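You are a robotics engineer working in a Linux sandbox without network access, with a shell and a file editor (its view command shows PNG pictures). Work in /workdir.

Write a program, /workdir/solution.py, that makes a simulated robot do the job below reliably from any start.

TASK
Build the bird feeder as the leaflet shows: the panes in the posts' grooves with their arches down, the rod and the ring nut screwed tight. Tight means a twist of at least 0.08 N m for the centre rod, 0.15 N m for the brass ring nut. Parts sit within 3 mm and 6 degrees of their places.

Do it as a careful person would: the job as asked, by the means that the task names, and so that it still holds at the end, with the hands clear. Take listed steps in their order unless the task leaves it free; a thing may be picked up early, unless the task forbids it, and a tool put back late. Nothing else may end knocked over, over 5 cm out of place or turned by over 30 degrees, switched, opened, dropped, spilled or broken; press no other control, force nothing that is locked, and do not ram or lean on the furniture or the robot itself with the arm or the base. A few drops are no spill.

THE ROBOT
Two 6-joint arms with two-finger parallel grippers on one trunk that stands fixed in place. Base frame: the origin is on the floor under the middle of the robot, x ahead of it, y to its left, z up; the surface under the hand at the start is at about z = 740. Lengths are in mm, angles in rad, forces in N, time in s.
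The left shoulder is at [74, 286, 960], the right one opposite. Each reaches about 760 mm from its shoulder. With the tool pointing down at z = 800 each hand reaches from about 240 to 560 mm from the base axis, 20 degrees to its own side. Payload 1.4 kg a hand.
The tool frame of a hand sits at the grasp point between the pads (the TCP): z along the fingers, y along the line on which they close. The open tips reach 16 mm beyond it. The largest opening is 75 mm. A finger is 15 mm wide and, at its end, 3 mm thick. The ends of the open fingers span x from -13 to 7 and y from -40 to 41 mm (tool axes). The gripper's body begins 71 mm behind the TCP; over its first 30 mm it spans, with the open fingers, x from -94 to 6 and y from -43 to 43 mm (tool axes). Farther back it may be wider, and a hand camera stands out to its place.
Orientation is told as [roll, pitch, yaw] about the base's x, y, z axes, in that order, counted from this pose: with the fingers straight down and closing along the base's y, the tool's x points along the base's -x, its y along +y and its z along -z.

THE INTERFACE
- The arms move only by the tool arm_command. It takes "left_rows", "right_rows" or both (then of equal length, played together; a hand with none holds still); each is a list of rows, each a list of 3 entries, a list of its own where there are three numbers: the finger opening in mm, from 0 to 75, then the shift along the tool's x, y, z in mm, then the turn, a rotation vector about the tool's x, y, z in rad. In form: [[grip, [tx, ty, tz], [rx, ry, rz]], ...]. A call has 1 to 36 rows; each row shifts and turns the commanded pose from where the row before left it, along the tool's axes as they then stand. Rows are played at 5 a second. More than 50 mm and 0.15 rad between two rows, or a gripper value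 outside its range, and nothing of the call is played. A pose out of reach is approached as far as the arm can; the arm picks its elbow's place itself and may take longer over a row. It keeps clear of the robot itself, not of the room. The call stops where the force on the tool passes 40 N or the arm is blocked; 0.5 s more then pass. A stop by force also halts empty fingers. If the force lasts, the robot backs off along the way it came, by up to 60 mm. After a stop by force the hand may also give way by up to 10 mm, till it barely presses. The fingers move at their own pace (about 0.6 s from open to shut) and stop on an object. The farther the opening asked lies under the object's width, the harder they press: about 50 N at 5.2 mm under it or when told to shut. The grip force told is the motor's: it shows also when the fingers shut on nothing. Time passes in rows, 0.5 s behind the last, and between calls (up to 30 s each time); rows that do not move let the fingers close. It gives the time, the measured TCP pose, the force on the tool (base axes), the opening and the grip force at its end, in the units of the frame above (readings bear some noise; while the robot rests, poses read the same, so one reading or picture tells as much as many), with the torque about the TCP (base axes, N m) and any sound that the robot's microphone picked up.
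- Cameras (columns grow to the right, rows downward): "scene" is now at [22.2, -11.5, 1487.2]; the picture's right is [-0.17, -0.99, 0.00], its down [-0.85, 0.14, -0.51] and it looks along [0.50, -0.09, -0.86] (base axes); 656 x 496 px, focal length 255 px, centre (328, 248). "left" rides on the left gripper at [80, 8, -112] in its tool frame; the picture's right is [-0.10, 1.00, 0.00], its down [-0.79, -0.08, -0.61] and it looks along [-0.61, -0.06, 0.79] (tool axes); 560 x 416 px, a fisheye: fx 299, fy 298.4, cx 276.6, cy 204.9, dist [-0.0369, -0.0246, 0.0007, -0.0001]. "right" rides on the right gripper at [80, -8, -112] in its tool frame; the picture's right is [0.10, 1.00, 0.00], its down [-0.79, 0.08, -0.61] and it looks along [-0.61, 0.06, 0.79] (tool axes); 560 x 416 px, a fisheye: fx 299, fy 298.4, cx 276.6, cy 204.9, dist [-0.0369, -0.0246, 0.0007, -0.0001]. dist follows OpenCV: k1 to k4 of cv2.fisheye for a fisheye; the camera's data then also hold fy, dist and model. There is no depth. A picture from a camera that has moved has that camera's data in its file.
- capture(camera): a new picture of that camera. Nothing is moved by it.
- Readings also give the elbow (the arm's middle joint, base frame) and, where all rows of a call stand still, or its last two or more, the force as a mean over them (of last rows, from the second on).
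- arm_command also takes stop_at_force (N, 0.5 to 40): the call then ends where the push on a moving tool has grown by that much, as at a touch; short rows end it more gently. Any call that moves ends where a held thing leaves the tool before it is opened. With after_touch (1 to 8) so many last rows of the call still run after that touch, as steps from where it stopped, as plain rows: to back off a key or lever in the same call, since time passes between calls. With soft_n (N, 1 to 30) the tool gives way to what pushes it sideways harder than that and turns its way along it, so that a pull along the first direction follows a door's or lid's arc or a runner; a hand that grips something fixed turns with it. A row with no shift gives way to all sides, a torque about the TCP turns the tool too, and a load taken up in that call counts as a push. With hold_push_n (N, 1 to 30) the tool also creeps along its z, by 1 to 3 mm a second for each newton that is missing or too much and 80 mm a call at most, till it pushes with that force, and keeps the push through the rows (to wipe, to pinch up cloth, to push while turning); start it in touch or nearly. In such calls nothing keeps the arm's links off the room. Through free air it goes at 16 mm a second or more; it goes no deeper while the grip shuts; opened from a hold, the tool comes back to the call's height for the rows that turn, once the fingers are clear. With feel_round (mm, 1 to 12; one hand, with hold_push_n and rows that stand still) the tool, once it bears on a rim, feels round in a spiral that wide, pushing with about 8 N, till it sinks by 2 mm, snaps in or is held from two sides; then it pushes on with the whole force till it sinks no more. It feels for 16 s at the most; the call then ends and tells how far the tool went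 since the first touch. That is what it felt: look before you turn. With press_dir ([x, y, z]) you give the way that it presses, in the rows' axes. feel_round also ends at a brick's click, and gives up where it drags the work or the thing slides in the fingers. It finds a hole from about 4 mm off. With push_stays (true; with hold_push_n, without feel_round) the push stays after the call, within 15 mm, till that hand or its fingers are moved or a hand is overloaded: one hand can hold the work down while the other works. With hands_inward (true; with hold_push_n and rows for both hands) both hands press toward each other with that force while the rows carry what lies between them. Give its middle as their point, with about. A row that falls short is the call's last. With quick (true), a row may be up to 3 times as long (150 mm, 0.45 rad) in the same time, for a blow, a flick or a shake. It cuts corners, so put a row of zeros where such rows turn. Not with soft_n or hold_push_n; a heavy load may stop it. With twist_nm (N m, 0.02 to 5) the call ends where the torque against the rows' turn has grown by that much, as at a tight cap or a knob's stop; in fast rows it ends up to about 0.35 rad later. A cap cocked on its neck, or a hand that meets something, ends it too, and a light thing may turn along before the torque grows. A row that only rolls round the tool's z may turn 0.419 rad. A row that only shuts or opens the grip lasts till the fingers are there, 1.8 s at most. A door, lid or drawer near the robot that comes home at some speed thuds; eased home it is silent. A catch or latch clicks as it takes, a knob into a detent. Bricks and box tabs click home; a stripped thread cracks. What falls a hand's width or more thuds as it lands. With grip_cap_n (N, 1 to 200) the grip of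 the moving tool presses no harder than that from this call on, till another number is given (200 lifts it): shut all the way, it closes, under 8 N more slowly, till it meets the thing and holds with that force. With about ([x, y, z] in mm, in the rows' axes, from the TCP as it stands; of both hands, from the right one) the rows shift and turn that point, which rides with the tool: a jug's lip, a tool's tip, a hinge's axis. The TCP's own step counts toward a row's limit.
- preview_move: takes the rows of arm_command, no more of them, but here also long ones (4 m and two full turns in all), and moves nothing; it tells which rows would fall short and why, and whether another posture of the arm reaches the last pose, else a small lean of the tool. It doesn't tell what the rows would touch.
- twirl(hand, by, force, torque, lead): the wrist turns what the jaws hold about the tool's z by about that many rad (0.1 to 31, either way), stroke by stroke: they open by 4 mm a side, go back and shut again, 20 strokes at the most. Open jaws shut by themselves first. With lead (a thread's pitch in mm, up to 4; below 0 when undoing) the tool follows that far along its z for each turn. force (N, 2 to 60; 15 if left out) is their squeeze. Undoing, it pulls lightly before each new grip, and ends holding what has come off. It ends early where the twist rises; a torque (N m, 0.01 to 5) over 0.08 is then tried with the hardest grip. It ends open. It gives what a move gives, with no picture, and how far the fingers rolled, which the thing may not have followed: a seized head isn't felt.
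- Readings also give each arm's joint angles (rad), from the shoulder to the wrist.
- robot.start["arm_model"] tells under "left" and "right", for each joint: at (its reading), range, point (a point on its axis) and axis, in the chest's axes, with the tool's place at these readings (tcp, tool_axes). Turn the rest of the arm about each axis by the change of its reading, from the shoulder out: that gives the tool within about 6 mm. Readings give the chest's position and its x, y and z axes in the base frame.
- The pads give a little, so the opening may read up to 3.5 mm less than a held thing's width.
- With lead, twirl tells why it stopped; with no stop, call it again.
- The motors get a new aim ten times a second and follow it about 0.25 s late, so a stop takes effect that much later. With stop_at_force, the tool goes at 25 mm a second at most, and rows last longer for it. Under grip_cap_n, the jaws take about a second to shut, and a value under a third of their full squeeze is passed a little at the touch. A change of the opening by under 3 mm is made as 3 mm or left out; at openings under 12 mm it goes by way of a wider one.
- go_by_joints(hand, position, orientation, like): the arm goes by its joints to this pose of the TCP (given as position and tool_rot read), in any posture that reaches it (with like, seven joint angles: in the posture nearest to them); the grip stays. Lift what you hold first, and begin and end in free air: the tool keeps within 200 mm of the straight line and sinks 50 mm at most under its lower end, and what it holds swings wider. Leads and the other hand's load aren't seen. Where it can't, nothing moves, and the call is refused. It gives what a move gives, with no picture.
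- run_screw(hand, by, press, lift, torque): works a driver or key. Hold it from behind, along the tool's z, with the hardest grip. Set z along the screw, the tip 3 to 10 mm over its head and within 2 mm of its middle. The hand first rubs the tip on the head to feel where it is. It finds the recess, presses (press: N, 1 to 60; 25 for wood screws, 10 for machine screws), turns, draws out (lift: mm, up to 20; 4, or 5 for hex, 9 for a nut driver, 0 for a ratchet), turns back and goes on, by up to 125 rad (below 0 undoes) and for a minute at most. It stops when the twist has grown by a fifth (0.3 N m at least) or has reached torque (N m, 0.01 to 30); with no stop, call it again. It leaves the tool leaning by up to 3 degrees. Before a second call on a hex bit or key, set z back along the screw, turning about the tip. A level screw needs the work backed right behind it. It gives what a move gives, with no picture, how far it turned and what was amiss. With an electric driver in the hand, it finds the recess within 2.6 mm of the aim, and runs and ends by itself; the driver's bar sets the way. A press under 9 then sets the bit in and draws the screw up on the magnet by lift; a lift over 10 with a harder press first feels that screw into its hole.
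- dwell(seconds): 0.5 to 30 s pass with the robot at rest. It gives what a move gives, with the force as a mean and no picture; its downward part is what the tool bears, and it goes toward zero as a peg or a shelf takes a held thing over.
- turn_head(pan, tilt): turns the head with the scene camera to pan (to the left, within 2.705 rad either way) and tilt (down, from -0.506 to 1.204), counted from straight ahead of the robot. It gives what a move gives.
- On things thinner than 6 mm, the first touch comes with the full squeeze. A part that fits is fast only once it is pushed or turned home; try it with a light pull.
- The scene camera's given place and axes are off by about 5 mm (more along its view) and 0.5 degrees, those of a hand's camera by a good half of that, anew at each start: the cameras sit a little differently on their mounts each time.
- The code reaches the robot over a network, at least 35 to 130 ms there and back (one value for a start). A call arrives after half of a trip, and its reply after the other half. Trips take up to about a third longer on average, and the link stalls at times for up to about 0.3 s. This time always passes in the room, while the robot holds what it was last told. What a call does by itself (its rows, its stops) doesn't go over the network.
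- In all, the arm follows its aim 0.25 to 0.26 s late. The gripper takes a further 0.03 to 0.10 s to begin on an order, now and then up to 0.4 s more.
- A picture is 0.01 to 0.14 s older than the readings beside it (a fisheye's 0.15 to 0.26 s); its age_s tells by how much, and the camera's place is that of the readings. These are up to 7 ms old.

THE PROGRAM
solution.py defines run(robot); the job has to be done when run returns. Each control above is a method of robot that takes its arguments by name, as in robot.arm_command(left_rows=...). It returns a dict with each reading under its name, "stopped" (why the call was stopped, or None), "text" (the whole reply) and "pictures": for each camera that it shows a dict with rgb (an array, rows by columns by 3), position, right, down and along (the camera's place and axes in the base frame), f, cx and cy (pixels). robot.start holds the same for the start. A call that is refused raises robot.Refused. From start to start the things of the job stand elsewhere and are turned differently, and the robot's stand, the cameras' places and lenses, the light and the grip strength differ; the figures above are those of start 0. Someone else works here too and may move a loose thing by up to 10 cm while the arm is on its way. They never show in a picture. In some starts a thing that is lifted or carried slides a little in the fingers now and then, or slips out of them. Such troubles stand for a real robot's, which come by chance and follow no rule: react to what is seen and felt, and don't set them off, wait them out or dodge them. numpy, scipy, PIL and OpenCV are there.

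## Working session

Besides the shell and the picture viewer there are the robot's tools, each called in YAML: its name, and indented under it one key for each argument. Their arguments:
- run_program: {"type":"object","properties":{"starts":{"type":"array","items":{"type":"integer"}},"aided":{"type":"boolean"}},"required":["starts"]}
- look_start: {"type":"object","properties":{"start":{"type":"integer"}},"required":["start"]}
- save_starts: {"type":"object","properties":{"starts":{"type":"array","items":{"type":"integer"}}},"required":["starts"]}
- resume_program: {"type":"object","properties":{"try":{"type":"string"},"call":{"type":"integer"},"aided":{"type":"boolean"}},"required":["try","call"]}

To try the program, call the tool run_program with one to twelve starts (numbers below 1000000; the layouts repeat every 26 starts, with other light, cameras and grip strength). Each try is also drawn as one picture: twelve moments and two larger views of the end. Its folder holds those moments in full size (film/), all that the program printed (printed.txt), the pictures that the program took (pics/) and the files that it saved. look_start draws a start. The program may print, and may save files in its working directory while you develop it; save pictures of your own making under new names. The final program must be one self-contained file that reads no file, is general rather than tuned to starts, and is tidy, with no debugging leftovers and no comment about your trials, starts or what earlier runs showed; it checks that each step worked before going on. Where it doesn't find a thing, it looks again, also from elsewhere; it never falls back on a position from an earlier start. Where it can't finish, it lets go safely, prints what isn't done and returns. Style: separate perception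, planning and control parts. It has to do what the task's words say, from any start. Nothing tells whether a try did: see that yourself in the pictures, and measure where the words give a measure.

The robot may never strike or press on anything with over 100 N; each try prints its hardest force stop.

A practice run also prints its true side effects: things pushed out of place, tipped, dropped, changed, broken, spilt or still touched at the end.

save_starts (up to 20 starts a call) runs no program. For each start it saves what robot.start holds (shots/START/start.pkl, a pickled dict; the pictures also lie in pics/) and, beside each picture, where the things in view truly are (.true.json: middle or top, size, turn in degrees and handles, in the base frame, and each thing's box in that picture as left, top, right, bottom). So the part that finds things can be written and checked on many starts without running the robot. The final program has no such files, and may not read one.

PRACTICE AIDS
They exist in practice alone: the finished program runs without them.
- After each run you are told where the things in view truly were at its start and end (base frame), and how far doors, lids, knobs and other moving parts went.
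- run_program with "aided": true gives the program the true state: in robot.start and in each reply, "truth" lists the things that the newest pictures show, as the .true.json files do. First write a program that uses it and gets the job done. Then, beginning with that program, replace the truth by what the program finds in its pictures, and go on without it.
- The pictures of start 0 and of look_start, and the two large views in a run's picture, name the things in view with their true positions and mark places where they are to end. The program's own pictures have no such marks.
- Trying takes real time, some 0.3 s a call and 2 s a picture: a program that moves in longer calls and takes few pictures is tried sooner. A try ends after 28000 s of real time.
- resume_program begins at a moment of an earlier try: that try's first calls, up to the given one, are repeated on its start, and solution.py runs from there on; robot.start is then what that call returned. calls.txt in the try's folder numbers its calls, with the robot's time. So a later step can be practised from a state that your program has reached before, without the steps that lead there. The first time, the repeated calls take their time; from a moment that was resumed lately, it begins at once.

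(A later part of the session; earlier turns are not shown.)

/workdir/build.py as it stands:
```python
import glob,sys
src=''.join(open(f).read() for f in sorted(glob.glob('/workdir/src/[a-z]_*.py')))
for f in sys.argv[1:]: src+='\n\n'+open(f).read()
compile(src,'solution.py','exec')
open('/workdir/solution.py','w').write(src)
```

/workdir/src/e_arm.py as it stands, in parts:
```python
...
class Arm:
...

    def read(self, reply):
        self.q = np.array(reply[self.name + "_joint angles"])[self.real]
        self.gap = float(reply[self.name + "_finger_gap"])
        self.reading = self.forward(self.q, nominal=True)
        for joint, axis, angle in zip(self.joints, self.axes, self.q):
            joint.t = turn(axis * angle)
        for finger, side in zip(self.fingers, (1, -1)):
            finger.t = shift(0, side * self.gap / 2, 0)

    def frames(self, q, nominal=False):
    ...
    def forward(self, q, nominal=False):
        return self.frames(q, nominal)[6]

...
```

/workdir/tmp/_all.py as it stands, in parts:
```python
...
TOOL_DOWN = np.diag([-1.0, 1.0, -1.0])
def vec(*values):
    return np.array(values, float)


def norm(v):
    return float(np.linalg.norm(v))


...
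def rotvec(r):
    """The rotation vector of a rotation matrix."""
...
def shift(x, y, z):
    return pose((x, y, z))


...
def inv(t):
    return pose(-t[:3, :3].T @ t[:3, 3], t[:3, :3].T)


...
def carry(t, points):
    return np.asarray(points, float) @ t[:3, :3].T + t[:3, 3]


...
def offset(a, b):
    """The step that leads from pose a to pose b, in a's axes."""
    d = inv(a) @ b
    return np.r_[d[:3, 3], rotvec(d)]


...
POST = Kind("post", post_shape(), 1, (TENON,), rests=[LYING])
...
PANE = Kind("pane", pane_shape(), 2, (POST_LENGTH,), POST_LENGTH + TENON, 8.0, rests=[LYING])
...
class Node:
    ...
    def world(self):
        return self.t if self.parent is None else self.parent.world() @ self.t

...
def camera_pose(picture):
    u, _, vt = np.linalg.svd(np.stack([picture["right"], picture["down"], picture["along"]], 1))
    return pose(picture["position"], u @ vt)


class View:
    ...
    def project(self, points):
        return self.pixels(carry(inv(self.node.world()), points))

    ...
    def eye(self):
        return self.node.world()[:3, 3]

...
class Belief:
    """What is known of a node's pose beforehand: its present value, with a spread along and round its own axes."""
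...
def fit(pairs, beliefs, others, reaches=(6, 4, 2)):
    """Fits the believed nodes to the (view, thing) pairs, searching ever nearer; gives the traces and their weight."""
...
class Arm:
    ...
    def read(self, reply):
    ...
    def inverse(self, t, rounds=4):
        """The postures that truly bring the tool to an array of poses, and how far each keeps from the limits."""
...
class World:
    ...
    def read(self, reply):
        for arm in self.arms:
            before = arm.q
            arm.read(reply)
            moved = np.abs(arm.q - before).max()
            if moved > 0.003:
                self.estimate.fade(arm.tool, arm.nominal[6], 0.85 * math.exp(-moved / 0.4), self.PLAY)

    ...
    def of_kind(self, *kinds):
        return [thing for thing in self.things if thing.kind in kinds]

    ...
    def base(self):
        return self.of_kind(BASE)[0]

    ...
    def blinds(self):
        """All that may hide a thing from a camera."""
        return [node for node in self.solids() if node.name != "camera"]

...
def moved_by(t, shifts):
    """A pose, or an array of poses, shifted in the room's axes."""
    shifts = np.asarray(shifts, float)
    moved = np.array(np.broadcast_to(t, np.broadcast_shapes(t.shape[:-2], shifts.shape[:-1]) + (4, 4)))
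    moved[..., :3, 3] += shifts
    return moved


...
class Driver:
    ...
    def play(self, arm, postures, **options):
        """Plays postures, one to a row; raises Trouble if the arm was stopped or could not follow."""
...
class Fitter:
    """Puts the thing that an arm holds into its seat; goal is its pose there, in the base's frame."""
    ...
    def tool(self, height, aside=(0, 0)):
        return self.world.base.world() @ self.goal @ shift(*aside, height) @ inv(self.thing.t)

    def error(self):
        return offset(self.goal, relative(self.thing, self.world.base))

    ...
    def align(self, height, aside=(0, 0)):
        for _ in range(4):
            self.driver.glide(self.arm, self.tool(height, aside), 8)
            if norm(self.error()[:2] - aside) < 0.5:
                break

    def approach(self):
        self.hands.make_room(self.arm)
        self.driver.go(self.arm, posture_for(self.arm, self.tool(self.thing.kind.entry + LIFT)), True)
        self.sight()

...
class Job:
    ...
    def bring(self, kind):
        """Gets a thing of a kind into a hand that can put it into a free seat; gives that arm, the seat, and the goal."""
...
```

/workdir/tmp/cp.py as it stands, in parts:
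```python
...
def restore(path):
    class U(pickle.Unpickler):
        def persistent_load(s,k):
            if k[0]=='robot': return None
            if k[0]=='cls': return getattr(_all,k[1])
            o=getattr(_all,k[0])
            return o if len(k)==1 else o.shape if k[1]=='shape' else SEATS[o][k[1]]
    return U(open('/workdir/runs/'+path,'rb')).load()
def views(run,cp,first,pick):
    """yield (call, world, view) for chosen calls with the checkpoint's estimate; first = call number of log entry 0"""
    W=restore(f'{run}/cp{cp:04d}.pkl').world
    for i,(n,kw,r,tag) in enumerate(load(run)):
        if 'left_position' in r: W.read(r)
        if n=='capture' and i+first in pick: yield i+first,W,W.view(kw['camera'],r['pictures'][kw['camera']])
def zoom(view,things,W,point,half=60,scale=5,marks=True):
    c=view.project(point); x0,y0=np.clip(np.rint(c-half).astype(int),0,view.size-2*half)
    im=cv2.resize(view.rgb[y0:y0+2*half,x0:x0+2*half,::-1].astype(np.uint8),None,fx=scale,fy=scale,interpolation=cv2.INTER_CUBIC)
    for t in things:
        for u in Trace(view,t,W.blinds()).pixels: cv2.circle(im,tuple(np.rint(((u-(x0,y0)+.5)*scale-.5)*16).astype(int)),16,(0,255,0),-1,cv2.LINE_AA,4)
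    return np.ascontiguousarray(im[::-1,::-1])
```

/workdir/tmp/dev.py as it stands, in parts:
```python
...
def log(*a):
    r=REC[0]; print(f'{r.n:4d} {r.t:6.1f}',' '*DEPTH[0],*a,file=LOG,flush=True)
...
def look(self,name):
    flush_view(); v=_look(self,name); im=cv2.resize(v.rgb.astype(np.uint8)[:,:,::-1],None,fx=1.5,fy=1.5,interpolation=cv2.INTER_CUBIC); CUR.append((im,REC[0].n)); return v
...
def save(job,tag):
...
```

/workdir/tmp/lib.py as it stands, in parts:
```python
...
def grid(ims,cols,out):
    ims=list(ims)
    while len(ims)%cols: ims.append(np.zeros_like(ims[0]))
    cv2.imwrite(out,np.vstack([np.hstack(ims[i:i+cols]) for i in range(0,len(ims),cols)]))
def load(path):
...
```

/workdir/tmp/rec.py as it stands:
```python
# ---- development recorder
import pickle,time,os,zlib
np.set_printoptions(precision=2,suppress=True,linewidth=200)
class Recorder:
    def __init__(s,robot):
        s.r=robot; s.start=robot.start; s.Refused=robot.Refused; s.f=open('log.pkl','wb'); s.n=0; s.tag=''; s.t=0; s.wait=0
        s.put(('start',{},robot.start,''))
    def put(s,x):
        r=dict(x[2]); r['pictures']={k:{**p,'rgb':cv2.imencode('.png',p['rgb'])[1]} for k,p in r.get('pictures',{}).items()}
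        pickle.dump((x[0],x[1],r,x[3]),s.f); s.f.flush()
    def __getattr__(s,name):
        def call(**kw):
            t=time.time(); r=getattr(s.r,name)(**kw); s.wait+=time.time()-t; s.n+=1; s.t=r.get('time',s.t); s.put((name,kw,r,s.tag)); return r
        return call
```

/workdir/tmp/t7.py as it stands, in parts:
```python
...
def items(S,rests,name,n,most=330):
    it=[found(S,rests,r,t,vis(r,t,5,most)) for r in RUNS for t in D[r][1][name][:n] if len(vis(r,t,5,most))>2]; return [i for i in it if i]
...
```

View /workdir/tmp/o.png

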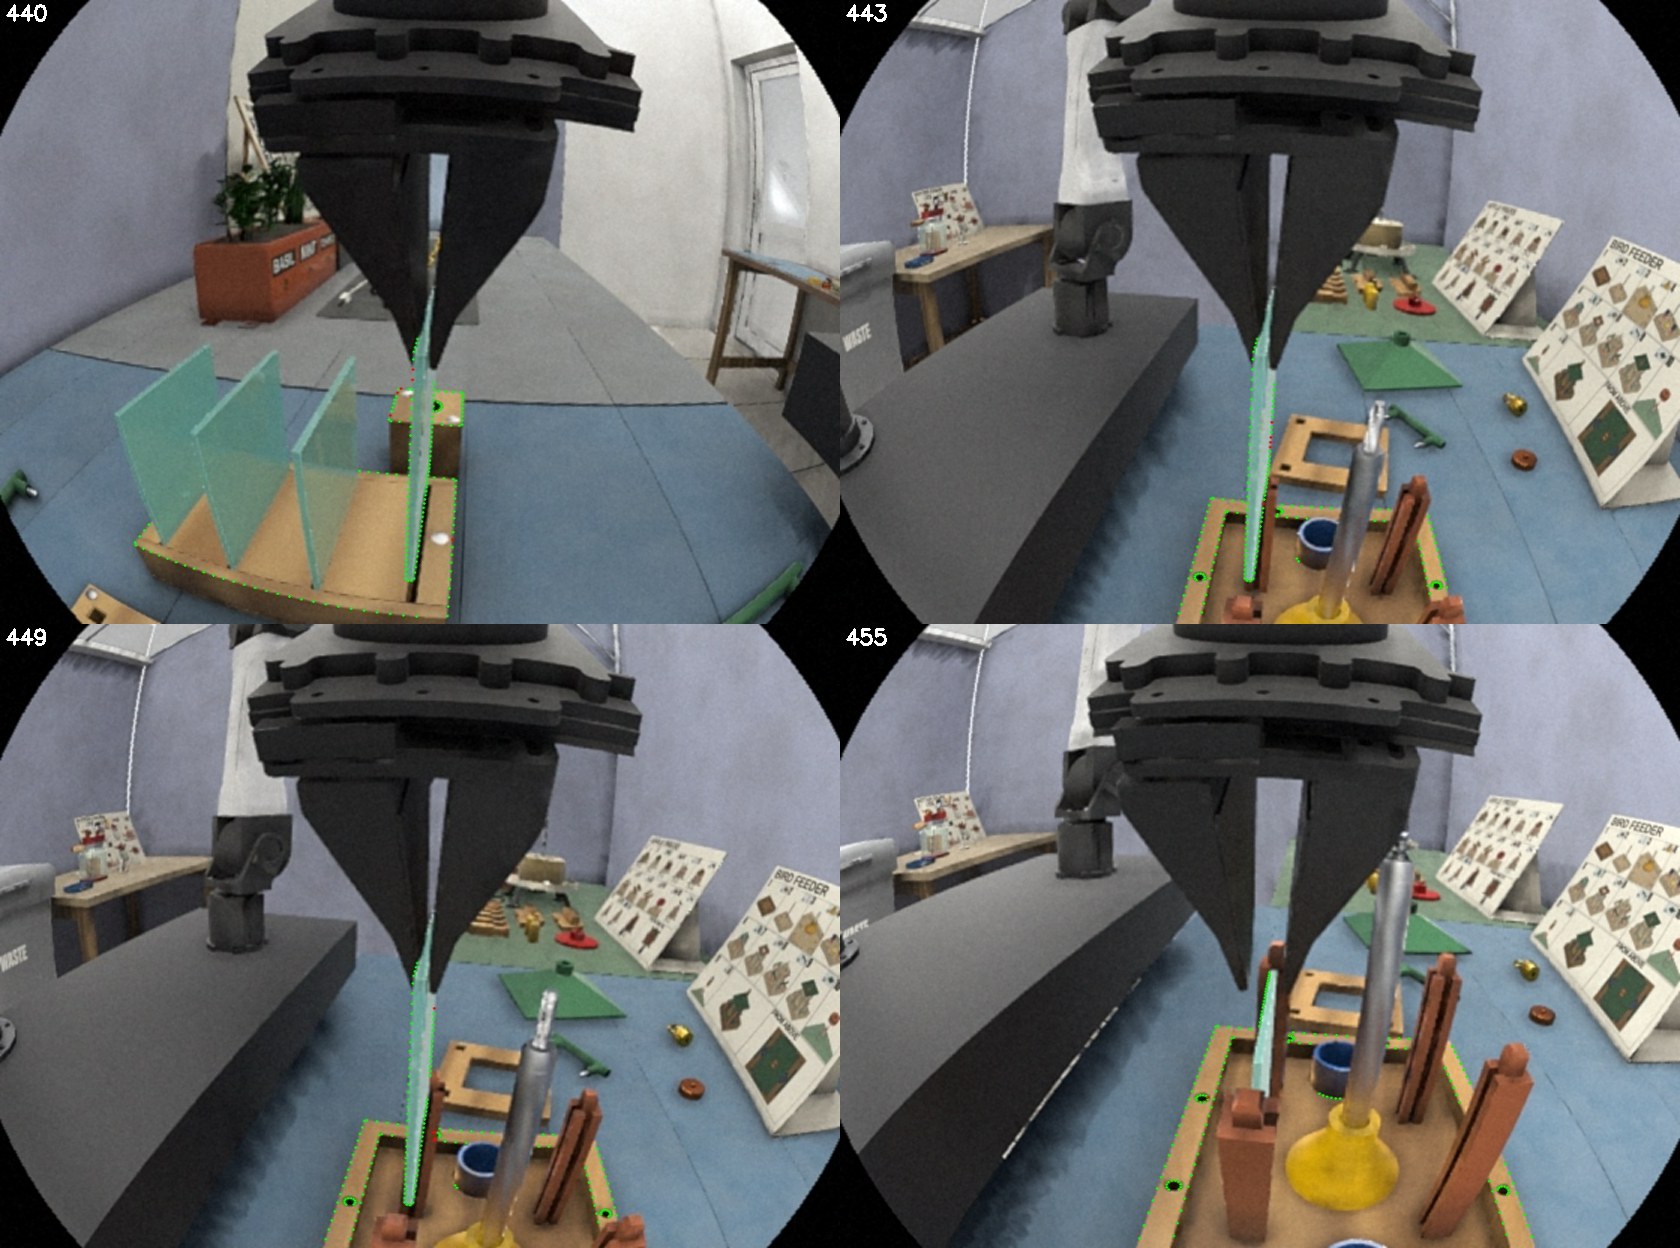

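```bash
cd /workdir/tmp; cat > z1.py <<'E'
from cp import *
ims=[]
for run,cp,first,calls in (('014_start0',433,293,(357,373,406,408,433)),('015_start0',455,433,(455,))):
    for n,W,v in views(run,cp,first,calls):
        arm=W.right
        p=carry(arm.tool.world(),(0,0,10))
        if n==455: p=carry(W.base.world(),(45,-45,125)) if 0 else None
        if p is None:
            ps=sorted(W.of_kind(POST),key=lambda t:norm(carry(t.world(),(0,0,100))-v.eye())); p=carry(ps[0].world(),(0,0,95))
        elif n in (357,408): p=carry(arm.tool.world(),(0,0,25))
        else: p=carry(arm.tool.world(),(0,0,25))
        ims.append(zoom(v,[],W,p,45,6))
grid(ims,3,'o.png')
E
python3 z1.py
```

```text
(no output)
```

View /workdir/tmp/o.png

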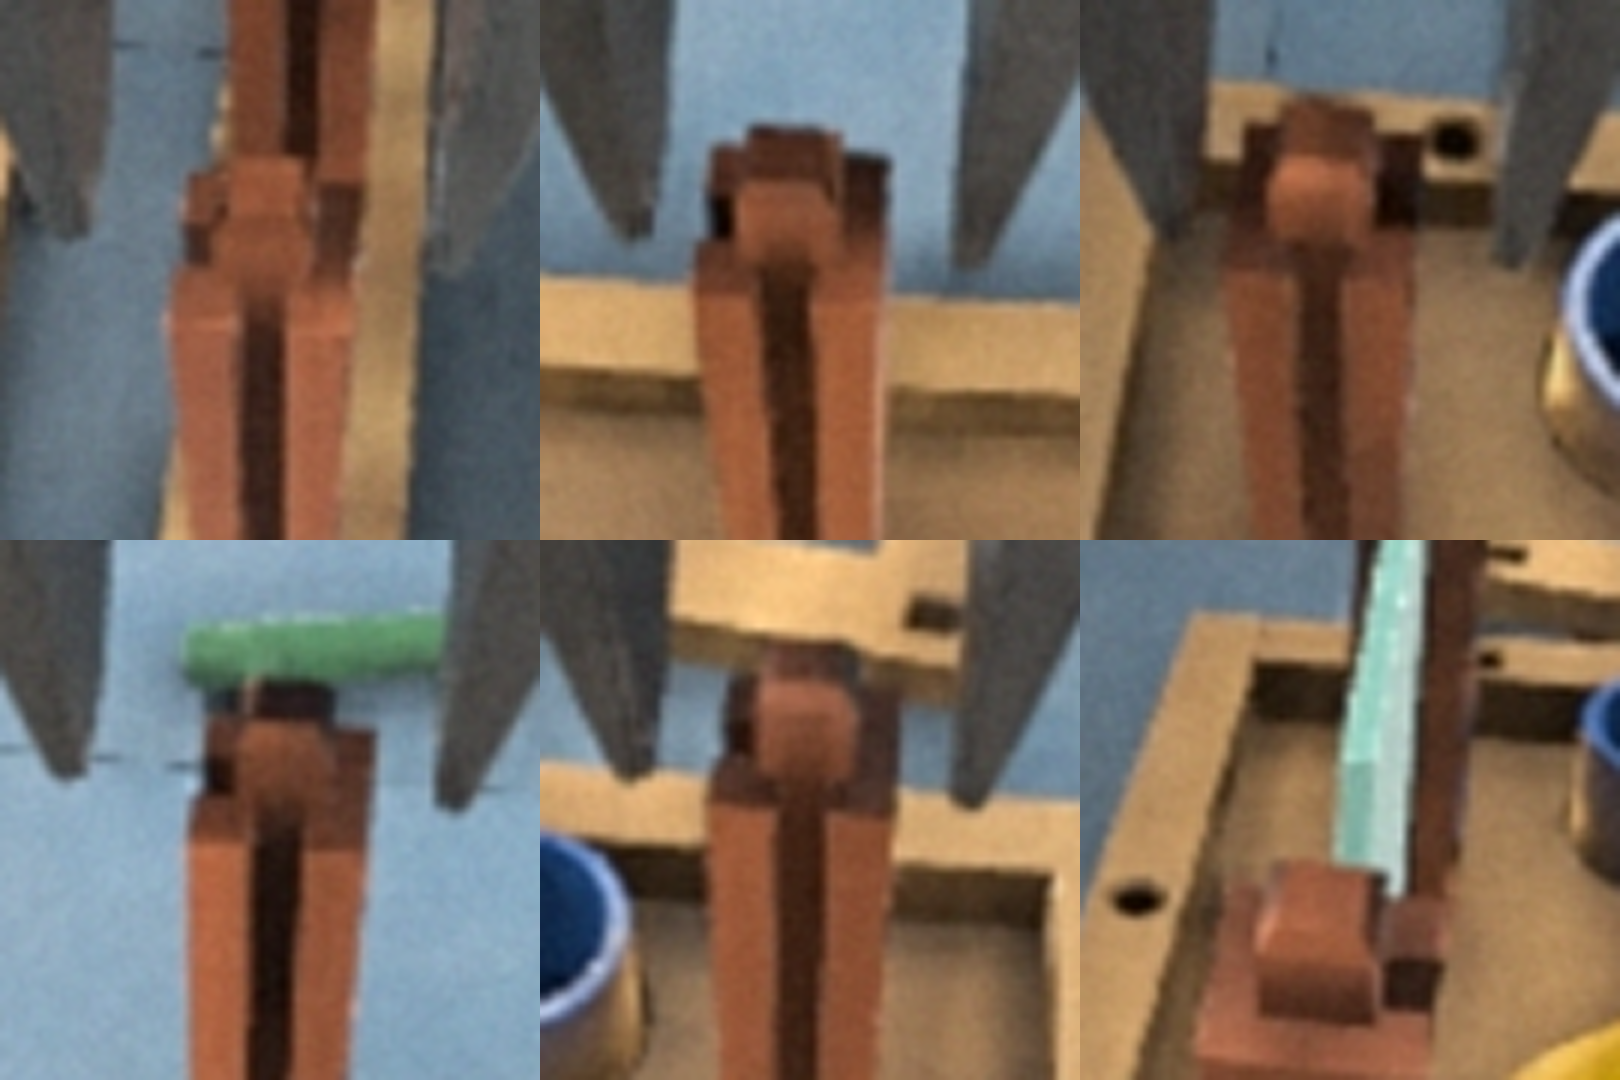

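```bash
cd /workdir/tmp; cat > lag2.py <<'E'
from cp import *
job=restore('013_start0/cp0293.pkl'); W=job.world
L=load('014_start0')+load('015_start0')
print([ (k,v) for k,v in L[5][2].items() if k.startswith('right')])
res={a.name:[] for a in W.arms}; cam={a.name:[] for a in W.arms}
for n,kw,r,tag in L:
    if 'left_position' in r:
        W.read(r)
        for a in W.arms:
            if a.name+'_rows' in kw:
                R=Rotation.from_euler('xyz',r[a.name+'_tool_rot']).as_matrix()@TOOL_DOWN
                res[a.name].append(np.r_[np.array(r[a.name+'_position'])-a.reading[:3,3],1000*rotvec(R@a.reading[:3,:3].T)])
    for k,p in r.get('pictures',{}).items():
        if n=='capture' and k!='scene':
            a=W.left if k=='left' else W.right
            t=inv(a.reading)@camera_pose(p); cam[k].append(np.r_[t[:3,3],1000*rotvec(t)])
for k,v in res.items(): v=np.array(v); print(k,len(v),v.mean(0),v.std(0))
for k,v in cam.items(): v=np.array(v); print(k,len(v),v.mean(0),v.std(0))
print({k:v for k,v in p.items() if k!='rgb'})
print(np.array(res['right'])[20:60].round(1))
E
python3 lag2.py
```

```text
[('right_position', [268.6, -501.6, 800.9]), ('right_tool_rot', [0.03, 0.594, -2.358]), ('right_force', [-0.3, 1.2, -1.7]), ('right_moment', [0.03, 0.03, 0.0]), ('right_finger_gap', 38.1), ('right_grip_force', 0.1), ('right_joint angles', [-1.197, 0.586, 0.0, 2.1, 0.688, 1.019, 1.103]), ('right_elbow', [121.0, -455.0, 1180.0]), ("right joints allow a turn about the tool's z of", [0.873, -3.316])]
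left 38 [-0.047  0.066 -0.038  0.106  0.314  0.195] [0.27  0.286 0.321 0.876 0.982 0.929]
right 140 [-0.056 -0.122  0.048  0.046  0.013 -0.105] [0.265 0.256 0.297 0.84  0.963 0.957]
left 11 [  80.825    7.871 -111.517 -498.438 -549.099 1601.04 ] [0.383 0.595 0.387 1.824 1.246 1.632]
right 40 [  80.202   -7.79  -111.678 -533.383 -484.23  1415.151] [0.305 0.341 0.277 2.362 2.367 1.571]
{'position': array([ 178.8,  -13.2, 1018.3]), 'right': array([-0.054,  0.999,  0.002]), 'down': array([0.15 , 0.006, 0.989]), 'along': array([ 0.987,  0.053, -0.15 ]), 'f': 299.0, 'cx': 276.6, 'cy': 204.9, 'fy': 298.4, 'dist': array([-0.037, -0.025,  0.001, -0.   ]), 'model': 'fisheye', 'age_s': 0.16}
[[-0.1 -0.   0.5  0.5  0.4  1.2]
 [-0.1 -0.2  0.4 -0.8 -0.5 -0.9]
 [-0.3 -0.5  0.  -0.2  1.1 -0.8]
 [-0.1  0.1  0.3  1.1 -0.8 -0.2]
 [ 0.  -0.3  0.  -0.3  0.  -0.4]
 [-0.4  0.1 -0.2  0.4  2.   0.9]
 [-0.3  0.1 -0.1  1.   1.5  0.9]
 [-0.5  0.1  0.1  1.   1.2 -0.1]
 [-0.3  0.3  0.3  0.9 -0.8  1.9]
 [ 0.5  0.1  0.7  1.7 -1.3 -0.1]
 [ 0.2 -0.1  0.6  0.7 -1.  -0.1]
 [-0.3 -0.2 -0.2 -1.1  0.8  1. ]
 [-0.3 -0.  -0.2  0.6  0.4 -0.7]
 [-0.3 -0.1 -0.2 -0.3  0.1  0.9]
 [ 0.1  0.   0.2 -0.5 -0.8 -0.6]
 [-0.  -0.3  0.1  0.2  1.  -1. ]
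 [ 0.3  0.1  0.3  1.1 -0.8  1.2]
 [-0.1 -0.  -0.3 -2.1 -1.   1.9]
 [ 0.2 -0.3 -0.1 -0.8  0.4 -1.1]
 [-0.1 -0.3  0.2  0.3  0.7 -0.5]
 [-0.1  0.1  0.3  0.6 -0.1  1.2]
 [-0.  -0.6 -0.5 -1.3 -0.3  0.9]
 [-0.2 -0.  -0.2 -0.4  0.3 -0.9]
 [-0.1 -0.1  0.4 -0.5 -0.8  0. ]
 [-0.4 -0.  -0.4  0.5  1.6  0. ]
 [ 0.1 -0.3  0.2  0.9 -0.5 -2. ]
 [ 0.   0.2 -0.4  0.4 -0.7  0.2]
 [-0.   0.2 -0.3  0.4  1.3  0.2]
 [-0.1  0.3 -0.1  0.8  1.4  0.2]
 [-0.1 -0.1  0.1 -1.3 -0.5  0.1]
 [-0.1  0.1  0.3  0.5 -0.4  1.4]
 [ 0.4  0.   0.2  1.2 -0.9 -1.7]
 [-0.  -0.2  0.4  0.7 -0.8 -0.7]
 [ 0.2  0.2  0.6  1.5  0.2  1.4]
 [ 0.2  0.2  0.5  0.7 -2.1 -0.8]
 [-0.  -0.   0.4 -1.1 -1.1 -0.8]
 [-0.4 -0.   0.5  1.8 -0.2  0.3]
 [ 0.1  0.   0.2  0.4  0.3  0.2]
 [ 0.  -0.7  0.8 -0.6 -1.7 -1.3]
 [-0.4 -0.1 -0.1 -0.4  1.7  1.8]]
```

```bash
cd /workdir/tmp; cat > lag3.py <<'E'
from cp import *
L=load('014_start0')+load('015_start0')
last=None
for n,kw,r,tag in L[64:110]:
    if 'left_position' in r: print(n[:3],r['left_position'],r['left_tool_rot'],r['left_joint angles'])
E
python3 lag3.py | head -24
```

```text
arm [212.3, 534.8, 1042.2] [-0.007, -0.236, 0.993] [-1.0, 0.009, 0.0, 1.553, 1.344, 1.562, -0.007]
arm [212.3, 534.8, 1042.2] [-0.007, -0.236, 0.993] [-1.0, 0.009, 0.0, 1.553, 1.344, 1.562, -0.007]
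arm [212.3, 534.8, 1042.2] [-0.007, -0.236, 0.993] [-1.0, 0.009, 0.0, 1.553, 1.344, 1.562, -0.007]
arm [212.3, 534.8, 1042.2] [-0.007, -0.236, 0.993] [-1.0, 0.009, 0.0, 1.553, 1.344, 1.562, -0.007]
arm [212.2, 534.8, 1042.4] [-0.007, -0.236, 0.993] [-1.0, 0.009, 0.0, 1.553, 1.344, 1.562, -0.007]
arm [212.2, 534.8, 1042.4] [-0.007, -0.236, 0.993] [-1.0, 0.007, 0.0, 1.553, 1.344, 1.562, -0.007]
arm [212.2, 534.8, 1042.4] [-0.007, -0.236, 0.995] [-1.0, 0.007, 0.0, 1.553, 1.344, 1.562, -0.007]
arm [212.2, 534.8, 1042.4] [-0.007, -0.236, 0.995] [-1.0, 0.007, 0.0, 1.553, 1.344, 1.562, -0.007]
arm [212.2, 534.8, 1042.5] [-0.007, -0.236, 0.995] [-1.0, 0.007, 0.0, 1.553, 1.344, 1.562, -0.007]
arm [212.2, 534.8, 1042.5] [-0.007, -0.236, 0.995] [-1.0, 0.007, 0.0, 1.553, 1.344, 1.562, -0.005]
arm [212.2, 534.8, 1042.5] [-0.007, -0.236, 0.995] [-1.0, 0.007, 0.0, 1.553, 1.344, 1.562, -0.005]
arm [212.2, 534.8, 1042.5] [-0.007, -0.236, 0.995] [-1.0, 0.007, 0.0, 1.553, 1.344, 1.562, -0.005]
arm [212.1, 534.8, 1042.5] [-0.007, -0.236, 0.995] [-1.0, 0.007, 0.0, 1.553, 1.344, 1.562, -0.005]
arm [212.1, 534.8, 1042.6] [-0.007, -0.237, 0.995] [-1.0, 0.007, 0.0, 1.553, 1.344, 1.562, -0.005]
arm [212.1, 534.8, 1042.6] [-0.007, -0.237, 0.995] [-1.0, 0.007, 0.0, 1.553, 1.344, 1.562, -0.005]
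arm [212.1, 534.8, 1042.6] [-0.007, -0.237, 0.995] [-1.0, 0.007, 0.0, 1.553, 1.344, 1.562, -0.005]
arm [212.1, 534.8, 1042.6] [-0.007, -0.237, 0.995] [-1.0, 0.007, 0.0, 1.553, 1.344, 1.562, -0.005]
arm [212.1, 534.8, 1042.6] [-0.007, -0.237, 0.995] [-1.0, 0.007, 0.0, 1.553, 1.344, 1.562, -0.005]
arm [212.0, 534.9, 1042.7] [-0.007, -0.237, 0.995] [-1.002, 0.007, 0.0, 1.553, 1.344, 1.562, -0.005]
arm [212.0, 534.9, 1042.8] [-0.007, -0.237, 0.995] [-1.0, 0.007, 0.0, 1.553, 1.344, 1.562, -0.005]
arm [212.0, 534.9, 1042.8] [-0.007, -0.237, 0.995] [-1.0, 0.007, 0.0, 1.553, 1.344, 1.562, -0.005]
arm [212.0, 534.9, 1042.8] [-0.007, -0.237, 0.995] [-1.0, 0.007, 0.0, 1.553, 1.344, 1.562, -0.005]
arm [212.0, 534.9, 1042.8] [-0.007, -0.237, 0.995] [-1.0, 0.007, 0.0, 1.553, 1.344, 1.562, -0.005]
arm [212.0, 534.9, 1042.8] [-0.007, -0.237, 0.995] [-1.0, 0.007, 0.0, 1.553, 1.344, 1.562, -0.005]
```

```bash
cd /workdir; python3 - <<'E'
import re
p='src/e_arm.py'; s=open(p).read()
old=s[s.index("    def read(self, reply):"):s.index("        self.gap = float(")]
new='''    def read(self, reply):
        """Takes in the readings; the joint angles come in coarse steps, and the tool's pose refines them."""
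        q = np.array(reply[self.name + "_joint angles"])[self.real]
        t, jacobian = self.forward(q, nominal=True), self.jacobian(q)
        told = Rotation.from_euler("xyz", reply[self.name + "_tool_rot"]).as_matrix() @ TOOL_DOWN
        misfit = np.r_[reply[self.name + "_position"] - t[:3, 3], rotvec(told @ t[:3, :3].T)]
        weighted = jacobian.T * vec(1e-4, 1e-4, 1e-4, 1, 1, 1)
        self.q = q + np.linalg.solve(weighted @ jacobian + np.eye(6), weighted @ misfit)
'''
s=s.replace(old,new); open(p,'w').write(s)
E
cat > tmp/x4.py <<'E'
def script(job,resumed):
    W=job.world; D=job.driver; H=job.hands
    arm,seat,goal=job.bring(PANE); f=Fitter(H,arm,goal); f.approach(); f.align(135); job.f=f; save(job,'hover')
    print(sorted(D.robot.capture(camera='right').keys()))
    a0=D.aims[arm].copy(); q0=arm.q.copy(); out=[]
    for a in [2,4,6,8,10,12,10,8,6,4,2,0,-2,-4,-6,-8,-10,-12,-10,-8,-6,-4,-2,0,2,4,4,4]:
        D.play(arm,[a0+a/1000*vec(1,1,-1,1,1,1)]); log('step',a,((arm.q-q0)*1000*vec(1,1,-1,1,1,1)).round(1))
    for j in range(6):
        for sgn in (1,-1):
            e=np.eye(6)[j]*sgn
            D.play(arm,[a0+e*.015,a0+e*.03,a0+e*.03,a0+e*.015,a0,a0,a0]); v=D.look(arm.name)
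            b=Belief(W.base,(3,3,3,.02,.02,.02)); fit([(v,W.base)],[b],W.blinds()); t=W.base.t; W.base.t=b.mean
            d=offset(b.mean@shift(0,0,25),t@shift(0,0,25))
            log('joint',j,sgn,((arm.q-q0)*1000).round(1),'base seen',d[:3].round(2),(d[3:]*1000).round(1))
E
python3 build.py tmp/rec.py tmp/dev.py tmp/x4.py
```

```text
(no output)
```

resume_program:
  try: "014_start0"
  call: 433

```text
start 0: the program ran to its end; ended at 939 s after 65 calls; force stops 0; side effects: feeder pane is still touched; picture: runs/016_start0/film.png
truly, at the start (base frame, mm): feeder base middle [517.0, 55.0, 759.0], turned -100.0 degrees; seed cone middle [285.0, -484.0, 759.0], turned 143.0 degrees; grooved post middle [416.0, -266.0, 806.0], turned 90.0 degrees; feeder pane middle [414.0, -364.0, 793.0], turned -90.0 degrees; green perch middle [686.0, -289.0, 745.0], turned 102.0 degrees; grooved post middle [462.0, -266.0, 806.0], turned 90.0 degrees; feeder pane middle [454.0, -364.0, 793.0], turned -90.0 degrees; green perch middle [231.0, -294.0, 745.0], turned 18.0 degrees; grooved post middle [508.0, -266.0, 806.0], turned 90.0 degrees; feeder pane middle [494.0, -364.0, 793.0], turned -90.0 degrees; green perch middle [690.0, -180.0, 745.0], turned 140.0 degrees; grooved post middle [554.0, -266.0, 806.0], turned 90.0 degrees; feeder pane middle [534.0, -364.0, 793.0], turned -90.0 degrees; green perch middle [294.0, -57.0, 745.0], turned -169.0 degrees; top frame middle [324.0, 230.0, 746.0], turned 100.0 degrees; blue water cup middle [692.0, 36.0, 757.0], turned -84.0 degrees
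truly, at the end (base frame, mm): feeder base middle [326.0, 31.0, 759.0], turned -90.0 degrees; seed cone middle [326.0, 31.0, 784.0], turned 83.0 degrees; grooved post middle [371.0, -13.0, 815.0], turned 89.0 degrees; feeder pane middle [282.0, 31.0, 948.0], turned 90.0 degrees; grooved post middle [280.0, -13.0, 815.0], turned 0.0 degrees; feeder pane middle [454.0, -364.0, 793.0], turned -90.0 degrees; green perch middle [231.0, -294.0, 745.0], turned 18.0 degrees; grooved post middle [281.0, 76.0, 815.0], turned -89.0 degrees; grooved post middle [370.0, 77.0, 815.0], turned 180.0 degrees; green perch middle [441.0, 332.0, 745.0], turned 120.0 degrees; top frame middle [345.0, 273.0, 746.0], turned 81.0 degrees; blue water cup middle [326.0, 114.0, 770.0], turned -159.0 degrees; blue water cup middle [326.0, -50.0, 770.0], turned -168.0 degrees; feeder roof middle [458.0, 513.0, 770.0], turned 10.0 degrees; copper washer middle [579.0, 262.0, 745.0], turned 49.0 degrees; centre rod middle [326.0, 31.0, 858.0], turned 0.0 degrees
['pictures', 'stopped', 'taken', 'text']
calls 498 sim 939 wait 102 cpu 2
```

```bash
cd /workdir; grep  "step\|joint\|CHECK\|fit base" runs/016_start0/dev.txt | cut -c1-150 
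```

```text
 443  886.1     fit base n96 sh0.94 su18 d[2.4 2.2 0. ][ 2. -2.  4.]
 445  888.6  CHECKPOINT hover
 447  889.6  step 2 [ 0. -0. -0.  0.  0. -0.]
 448  890.4  step 4 [ 0.6  3.1  5.5  5.1 -0.2 -0.2]
 449  891.3  step 6 [ 0.6  3.   5.6  5.2 -0.2 -0.2]
 450  892.2  step 8 [ 1.9  4.9 10.6  4.8  2.6  6.4]
 451  893.0  step 10 [ 3.  13.5 17.8 13.   6.6  6.9]
 452  893.8  step 12 [ 5.7 14.2 19.5 14.7  7.3  8.8]
 453  894.7  step 10 [ 4.5 14.7 19.8 15.2  6.6  7.3]
 454  895.5  step 8 [ 0.8 14.2 19.7 17.3  6.   6.6]
 455  896.4  step 6 [ 0.8 13.8 18.4 15.4  3.2  6.8]
 456  897.2  step 4 [-0.2 11.6 14.3 11.8  2.5  5.2]
 457  898.1  step 2 [-1.5 11.6 14.3 11.9  2.4  5.1]
 458  898.9  step 0 [-0.9 11.7 14.4 11.8  2.2  5. ]
 459  899.8  step -2 [-4.2  6.2  8.   4.5 -4.3 -2.8]
 460  900.6  step -4 [-6.7  6.1  7.7  4.9 -4.5 -5. ]
 461  901.5  step -6 [-6.6  6.   7.6  5.  -4.5 -5. ]
 462  902.3  step -8 [-9.9 -3.2 -6.2 -8.6 -5.7 -5.5]
 463  903.2  step -10 [-11.8  -2.5  -5.8  -8.8  -7.3  -7.3]
 464  904.0  step -12 [-13.9  -2.5  -6.6  -9.3  -8.8  -9.1]
 465  904.9  step -10 [-12.9  -2.5  -6.4  -9.4  -7.8  -8.6]
 466  905.7  step -8 [-12.9  -2.7  -6.3  -9.3  -7.8  -8.6]
 467  906.5  step -6 [-9.2 -3.2 -6.5 -9.  -7.3 -7.8]
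 468  907.5  step -4 [-10.5  -0.9  -0.7  -0.7  -7.3  -8.5]
 469  908.4  step -2 [-8.3 -0.8 -0.4 -0.8 -5.6 -5.7]
 470  909.2  step 0 [-7.   2.2  4.   2.5 -5.9 -5.1]
 471  910.0  step 2 [-4.8  1.5  5.2  1.7 -5.7 -2.6]
 472  910.9  step 4 [-5.2  2.3  6.2  3.  -5.8 -3.4]
 473  911.7  step 4 [-5.2  2.5  6.1  2.9 -5.8 -3.5]
 474  912.6  step 4 [-5.2  2.5  6.1  2.9 -5.8 -3.5]
 476  914.6  joint 0 1 [-3.7  5.8 -8.5  4.8 -4.2  1.9] base seen [ 0.07 -0.13  0.15] [ 3.8  2.1 -1.3]
 478  916.8  joint 0 -1 [-6.3  5.3 -4.9  1.1 -1.6  1.4] base seen [ 1.74  1.05 -0.02] [-0.8 -1.2 -0.5]
 480  919.1  joint 1 1 [-5.4  8.9 -3.8  2.8  0.   0.9] base seen [ 1.26  1.14 -0.14] [ 1.7  1.  -1.2]
 482  921.3  joint 1 -1 [-4.6 -4.2 -2.3  0.7 -1.9  3.4] base seen [ 1.27  1.59 -0.7 ] [ 1.9 -4.3 -1.7]
 484  923.5  joint 2 1 [-5.3  4.7 -6.   6.3 -4.8 -2.1] base seen [ 1.    0.82 -0.23] [ 2.5 -5.3  1.6]
 486  925.8  joint 2 -1 [-4.8  2.7 -2.1  1.8 -2.2  2.4] base seen [ 1.38  0.92 -0.38] [ 3.5 -2.1  2.1]
 488  928.0  joint 3 1 [-5.8  3.7 -5.   7.  -2.2  1.2] base seen [ 0.26  0.46 -0.25] [ 2.5 -1.9 -1.7]
 490  930.2  joint 3 -1 [-3.1  2.9 -4.9  0.5 -0.6  3.9] base seen [ 1.4   0.96 -0.29] [ 1.4 -2.8 -1. ]
 492  932.4  joint 4 1 [-2.7  2.2 -3.2 -1.8  2.1  0.3] base seen [ 1.75  1.21 -0.13] [1.4 1.2 1.2]
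 494  934.6  joint 4 -1 [-4.5  2.7 -5.9  4.9 -5.9 -1.9] base seen [ 1.19  0.37 -0.01] [2.4 3.7 0.7]
 496  936.9  joint 5 1 [-6.7  2.  -4.9  8.2 -5.5 -3.2] base seen [ 1.04  0.21 -0.41] [-0.9  1.1 -2.8]
 498  939.1  joint 5 -1 [-4.6  2.5 -5.7  5.3 -0.8 -3.3] base seen [ 1.08  0.71 -0.26] [ 0.1 -2.1  0.5]
```

```bash
cd /workdir/tmp; cat > bl.py <<'E'
from cp import *
for n,W,v in views('016_start0',445,433,range(446,500)):
    pts=carry(W.base.world(),[(45,45,125),(-45,45,125),(0,0,25)])
    u0=v.project(pts)
    b=Belief(W.base,(3,3,3,.02,.02,.02)); tr,_=fit([(v,W.base)],[b],W.blinds()); 
    p=carry(W.base.world(),tr[0].points.mean(0)); p0=carry(b.mean,tr[0].points.mean(0)); W.base.t=b.mean
    pane=W.right.held; b=Belief(pane,(1,1,1,.02,.02,.02)); t2,_=fit([(v,pane)],[b],W.blinds()); c=v.project(carry(pane.world(),[(40,0,0),(-40,0,0),(0,0,98)])); pane.t=b.mean
    print(n,'base px',(v.project(p)-v.project(p0)).round(2),'pane px',(c-v.project(carry(pane.world(),[(40,0,0),(-40,0,0),(0,0,98)]))).round(2).ravel(), round(norm(p-v.eye())))
L=load('016_start0')
job=restore('016_start0/cp0445.pkl'); W=job.world; a=W.right
for i,(n,kw,r,tag) in enumerate(L):
    if n=='arm_command' and 446<i+433<475:
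        t0=a.reading; W.read(r); print(i+433,np.round(kw['right_rows'][0][1],2),np.round(np.array(kw['right_rows'][0][2])*1000,1),'got',offset(t0,a.reading)[:3].round(2),(offset(t0,a.reading)[3:]*1000).round(1), r['right_position'],r['right_force'])
print(r['text'])
E
python3 bl.py
```

```text
446 base px [-0.48  0.28] pane px [ 0.28  0.06 -0.07  0.1  -0.13 -0.07] 345
476 base px [-0.17  0.18] pane px [ 0.31  0.06 -0.02  0.09 -0.13 -0.05] 345
478 base px [0.95 1.26] pane px [ 0.19  0.02  0.07  0.37  0.01 -0.03] 346
480 base px [0.98 0.84] pane px [ 0.34  0.03  0.05  0.04 -0.14  0.07] 345
482 base px [1.35 0.71] pane px [ 0.29  0.08 -0.01  0.09 -0.1  -0.  ] 348
484 base px [0.81 0.73] pane px [ 0.37  0.06 -0.04 -0.01 -0.22  0.06] 345
486 base px [0.94 0.83] pane px [ 0.39  0.08  0.08 -0.01 -0.18  0.16] 346
488 base px [0.3  0.16] pane px [ 0.39  0.05  0.04  0.04 -0.17  0.02] 346
490 base px [0.79 0.91] pane px [ 0.36  0.01 -0.    0.07 -0.14 -0.06] 346
492 base px [1.12 1.1 ] pane px [ 0.24  0.06  0.05  0.47 -0.04  0.03] 346
494 base px [0.35 0.7 ] pane px [ 0.37  0.04  0.02  0.05 -0.18  0.04] 346
496 base px [0.08 0.44] pane px [ 0.3   0.03 -0.04 -0.03 -0.16  0.01] 347
498 base px [0.65 0.67] pane px [ 0.34  0.01  0.02 -0.05 -0.19  0.07] 346
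447 [-0.07  0.41  0.42] [-0.5  2.7  1.1] got [ 0.  0. -0.] [-0.  0. -0.] [274.8, 20.4, 1007.0] [-0.5, -0.1, -1.4]
448 [-0.07  0.41  0.42] [-0.5  2.7  1.1] got [-0.41  0.1  -0.06] [-1.9  2.   0.3] [274.7, 20.7, 1007.3] [-1.1, 0.1, -0.9]
449 [-0.07  0.41  0.42] [-0.5  2.7  1.1] got [-0.05  0.   -0.08] [ 0.1 -0.2 -0. ] [274.7, 20.7, 1007.4] [-0.8, -1.1, -0.2]
450 [-0.07  0.41  0.41] [-0.5  2.7  1.1] got [-1.34 -0.46 -0.16] [ 3.4 -1.1  4.3] [275.2, 21.7, 1008.3] [-1.0, -1.8, -2.2]
451 [-0.07  0.41  0.41] [-0.5  2.7  1.1] got [ 0.93 -0.24  1.24] [-2.2  9.7  3.1] [275.4, 21.7, 1006.7] [1.2, 1.5, -0.2]
452 [-0.07  0.41  0.41] [-0.5  2.7  1.1] got [-0.5   0.84  0.17] [-1.3  0.9 -0.1] [274.6, 22.2, 1006.9] [2.3, 0.9, 0.2]
453 [ 0.07 -0.41 -0.41] [ 0.5 -2.7 -1.1] got [ 0.22 -0.34 -0.02] [-0.2  0.2 -0.3] [274.9, 22.0, 1006.8] [0.2, -0.3, -1.2]
454 [ 0.07 -0.41 -0.41] [ 0.5 -2.7 -1.1] got [ 0.93 -0.81 -0.66] [0.8 1.  3. ] [275.7, 20.8, 1006.8] [-0.7, -0.3, -1.9]
455 [ 0.07 -0.41 -0.41] [ 0.5 -2.7 -1.1] got [-0.28  0.31  0.23] [-1.9 -2.4 -0.1] [275.4, 21.2, 1006.8] [-0.1, -0.1, 0.0]
456 [ 0.07 -0.41 -0.42] [ 0.5 -2.7 -1.1] got [ 0.38 -0.19  0.04] [ 0.9 -1.7 -1.4] [275.6, 20.9, 1006.5] [1.7, 1.0, 0.1]
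457 [ 0.07 -0.41 -0.42] [ 0.5 -2.7 -1.1] got [ 0.24 -0.41 -0.17] [ 0.6 -0.1  1. ] [276.0, 20.6, 1006.5] [-1.8, -0.6, -2.2]
458 [ 0.07 -0.41 -0.42] [ 0.5 -2.7 -1.1] got [-0.15  0.21  0.1 ] [-0.5 -0.1 -0.7] [275.8, 20.8, 1006.5] [0.4, 0.7, -0.3]
459 [ 0.07 -0.41 -0.42] [ 0.5 -2.6 -1.1] got [-0.31 -0.51 -0.64] [-0.3 -8.6 -7.4] [276.3, 20.7, 1007.2] [0.5, 1.0, 0.1]
460 [ 0.07 -0.41 -0.42] [ 0.5 -2.6 -1.1] got [ 0.59 -0.79 -0.29] [1.  0.4 0. ] [277.1, 20.0, 1007.1] [1.0, 1.5, -0.3]
461 [ 0.07 -0.41 -0.42] [ 0.5 -2.6 -1.1] got [-0.    0.09  0.  ] [-0.2  0.  -0. ] [277.0, 20.0, 1007.1] [0.3, 0.5, -0.5]
462 [ 0.07 -0.41 -0.42] [ 0.5 -2.6 -1.1] got [ 0.79 -0.71 -0.42] [ 5.5 -7.6 -1.1] [277.7, 19.1, 1007.0] [1.8, 1.2, -0.3]
463 [ 0.07 -0.41 -0.42] [ 0.5 -2.6 -1.2] got [ 0.11 -0.59 -0.07] [-0.2 -0.9 -0.3] [278.3, 19.0, 1007.0] [-0.2, 0.6, 0.5]
464 [ 0.07 -0.41 -0.42] [ 0.6 -2.6 -1.2] got [ 0.38 -0.53 -0.08] [-0.1 -0.6 -0. ] [278.8, 18.6, 1006.8] [0.2, 1.0, -0.5]
465 [-0.07  0.41  0.42] [-0.6  2.6  1.2] got [-0.14  0.19  0.09] [ 0.3  0.4 -0.4] [278.6, 18.8, 1006.8] [0.7, 0.8, -0.1]
466 [-0.07  0.41  0.42] [-0.5  2.6  1.2] got [-0.05  0.   -0.08] [ 0.1 -0.1 -0. ] [278.6, 18.8, 1006.9] [-0.4, 0.6, -0.2]
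467 [-0.07  0.41  0.42] [-0.5  2.6  1.1] got [-0.57  1.23  0.3 ] [-1.7  0.2 -2.2] [277.4, 19.4, 1007.0] [1.6, 1.5, 0.7]
468 [-0.07  0.41  0.42] [-0.5  2.6  1.1] got [ 0.29 -0.12 -0.73] [-1.7  3.7  2.1] [277.5, 18.8, 1007.4] [-0.3, -1.1, -1.7]
469 [-0.07  0.41  0.42] [-0.5  2.6  1.1] got [-0.32  0.55  0.24] [0.2 0.8 0.9] [277.0, 19.2, 1007.4] [-0.4, -1.3, 0.0]
470 [-0.07  0.41  0.42] [-0.5  2.6  1.1] got [-0.5   0.27  0.23] [-2.   1.4  0.3] [276.7, 19.7, 1007.5] [-0.4, -0.8, -0.9]
471 [-0.07  0.41  0.42] [-0.5  2.7  1.1] got [-1.08  0.53 -0.14] [ 0.3 -2.1 -0.4] [276.2, 20.5, 1008.3] [3.3, 1.8, 1.1]
472 [-0.07  0.41  0.42] [-0.5  2.7  1.1] got [ 0.14 -0.11  0.  ] [-0.5  0.8 -0.1] [276.3, 20.4, 1008.2] [0.7, -0.3, 0.2]
473 [0. 0. 0.] [0. 0. 0.] got [ 0.05 -0.    0.08] [-0.1  0.1  0. ] [276.3, 20.4, 1008.1] [1.1, -0.4, -0.4]
474 [0. 0. 0.] [0. 0. 0.] got [0. 0. 0.] [0. 0. 0.] [276.3, 20.4, 1008.1] [-1.3, 0.4, -0.4]
taken
```

```bash
cd /workdir; cat > tmp/x5.py <<'E'
def script(job,resumed):
    W=job.world; D=job.driver; H=job.hands; f=job.f; arm=f.arm
    def seen():
        v=D.look(arm.name); b=Belief(W.base,(3,3,3,.02,.02,.02)); tr,_=fit([(v,W.base)],[b],W.blinds())
        p=carry(W.base.world(),tr[0].points.mean(0)); p0=carry(b.mean,tr[0].points.mean(0)); W.base.t=b.mean
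        return (v.project(p)-v.project(p0)).round(2)
    h=128
    for mode in (0,1,2):
        bias=np.zeros(3)
        for it in range(7):
            qs=arm.inverse([moved_by(f.tool(z),bias) for z in (h+14,h+9,h+5,h+2,h)])[0]
            sgn=np.sign(qs[-1]-qs[0])
            wind=np.maximum(0.012-np.abs(qs[-1]-qs[0]),0)*sgn
            rows=qs-np.outer([1,.5,.2,0,0],wind)+D.DRAG*sgn
            if mode==2: rows=np.vstack([rows[0]-.012*sgn,rows])
            D.play(arm,np.vstack([rows[0],rows,rows[-1]]))
            e=f.error(); log('cycle',mode,it,(e[:3]-h*Z).round(2),(e[3:]*1000).round(),'px',seen() if it%2 else '')
            if mode: bias-=(W.base.world()@f.goal)[:3,:3]@(e[:3]-h*Z)*(1 if it<2 else .6)
            if mode and it==6: bias+=(W.base.world()@f.goal)[:3,:3]@(e[:3]-h*Z)*.6
        for dz in (3,6,9):
            D.play(arm,[arm.inverse(moved_by(f.tool(h-dz),bias))[0]+D.DRAG*sgn]*2)
            e=f.error(); log('cycle down',dz,(e[:3]-(h-dz)*Z).round(2),(e[3:]*1000).round(),'px',seen())
    log('cycle',(1000*(qs[-1]-qs[0])).round())
E
echo "016_start0 445" > tmp/resume.txt; python3 build.py tmp/rec.py tmp/dev.py tmp/x5.py
```

```text
(no output)
```

resume_program:
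  try: "016_start0"
  call: 445

```text
start 0: the program ran to its end; ended at 946 s after 48 calls; force stops 0; side effects: feeder pane is still touched; picture: runs/017_start0/film.png
truly, at the start (base frame, mm): feeder base middle [517.0, 55.0, 759.0], turned -100.0 degrees; seed cone middle [285.0, -484.0, 759.0], turned 143.0 degrees; grooved post middle [416.0, -266.0, 806.0], turned 90.0 degrees; feeder pane middle [414.0, -364.0, 793.0], turned -90.0 degrees; green perch middle [686.0, -289.0, 745.0], turned 102.0 degrees; grooved post middle [462.0, -266.0, 806.0], turned 90.0 degrees; feeder pane middle [454.0, -364.0, 793.0], turned -90.0 degrees; green perch middle [231.0, -294.0, 745.0], turned 18.0 degrees; grooved post middle [508.0, -266.0, 806.0], turned 90.0 degrees; feeder pane middle [494.0, -364.0, 793.0], turned -90.0 degrees; green perch middle [690.0, -180.0, 745.0], turned 140.0 degrees; grooved post middle [554.0, -266.0, 806.0], turned 90.0 degrees; feeder pane middle [534.0, -364.0, 793.0], turned -90.0 degrees; green perch middle [294.0, -57.0, 745.0], turned -169.0 degrees; top frame middle [324.0, 230.0, 746.0], turned 100.0 degrees; blue water cup middle [692.0, 36.0, 757.0], turned -84.0 degrees
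truly, at the end (base frame, mm): feeder base middle [326.0, 31.0, 759.0], turned -90.0 degrees; seed cone middle [326.0, 31.0, 784.0], turned 83.0 degrees; grooved post middle [371.0, -13.0, 815.0], turned 89.0 degrees; feeder pane middle [281.0, 31.0, 931.0], turned 90.0 degrees; grooved post middle [280.0, -13.0, 815.0], turned 0.0 degrees; green perch middle [231.0, -294.0, 745.0], turned 18.0 degrees; grooved post middle [281.0, 76.0, 815.0], turned -89.0 degrees; grooved post middle [370.0, 77.0, 815.0], turned 180.0 degrees; green perch middle [441.0, 332.0, 745.0], turned 120.0 degrees; top frame middle [345.0, 273.0, 746.0], turned 81.0 degrees; blue water cup middle [326.0, 114.0, 770.0], turned -159.0 degrees; blue water cup middle [326.0, -50.0, 770.0], turned -168.0 degrees; feeder roof middle [458.0, 513.0, 770.0], turned 10.0 degrees; copper washer middle [579.0, 262.0, 745.0], turned 49.0 degrees; centre rod middle [326.0, 31.0, 858.0], turned 0.0 degrees; brass ring nut middle [615.0, 392.0, 753.0], turned -168.0 degrees
calls 493 sim 946 wait 107 cpu 2
```

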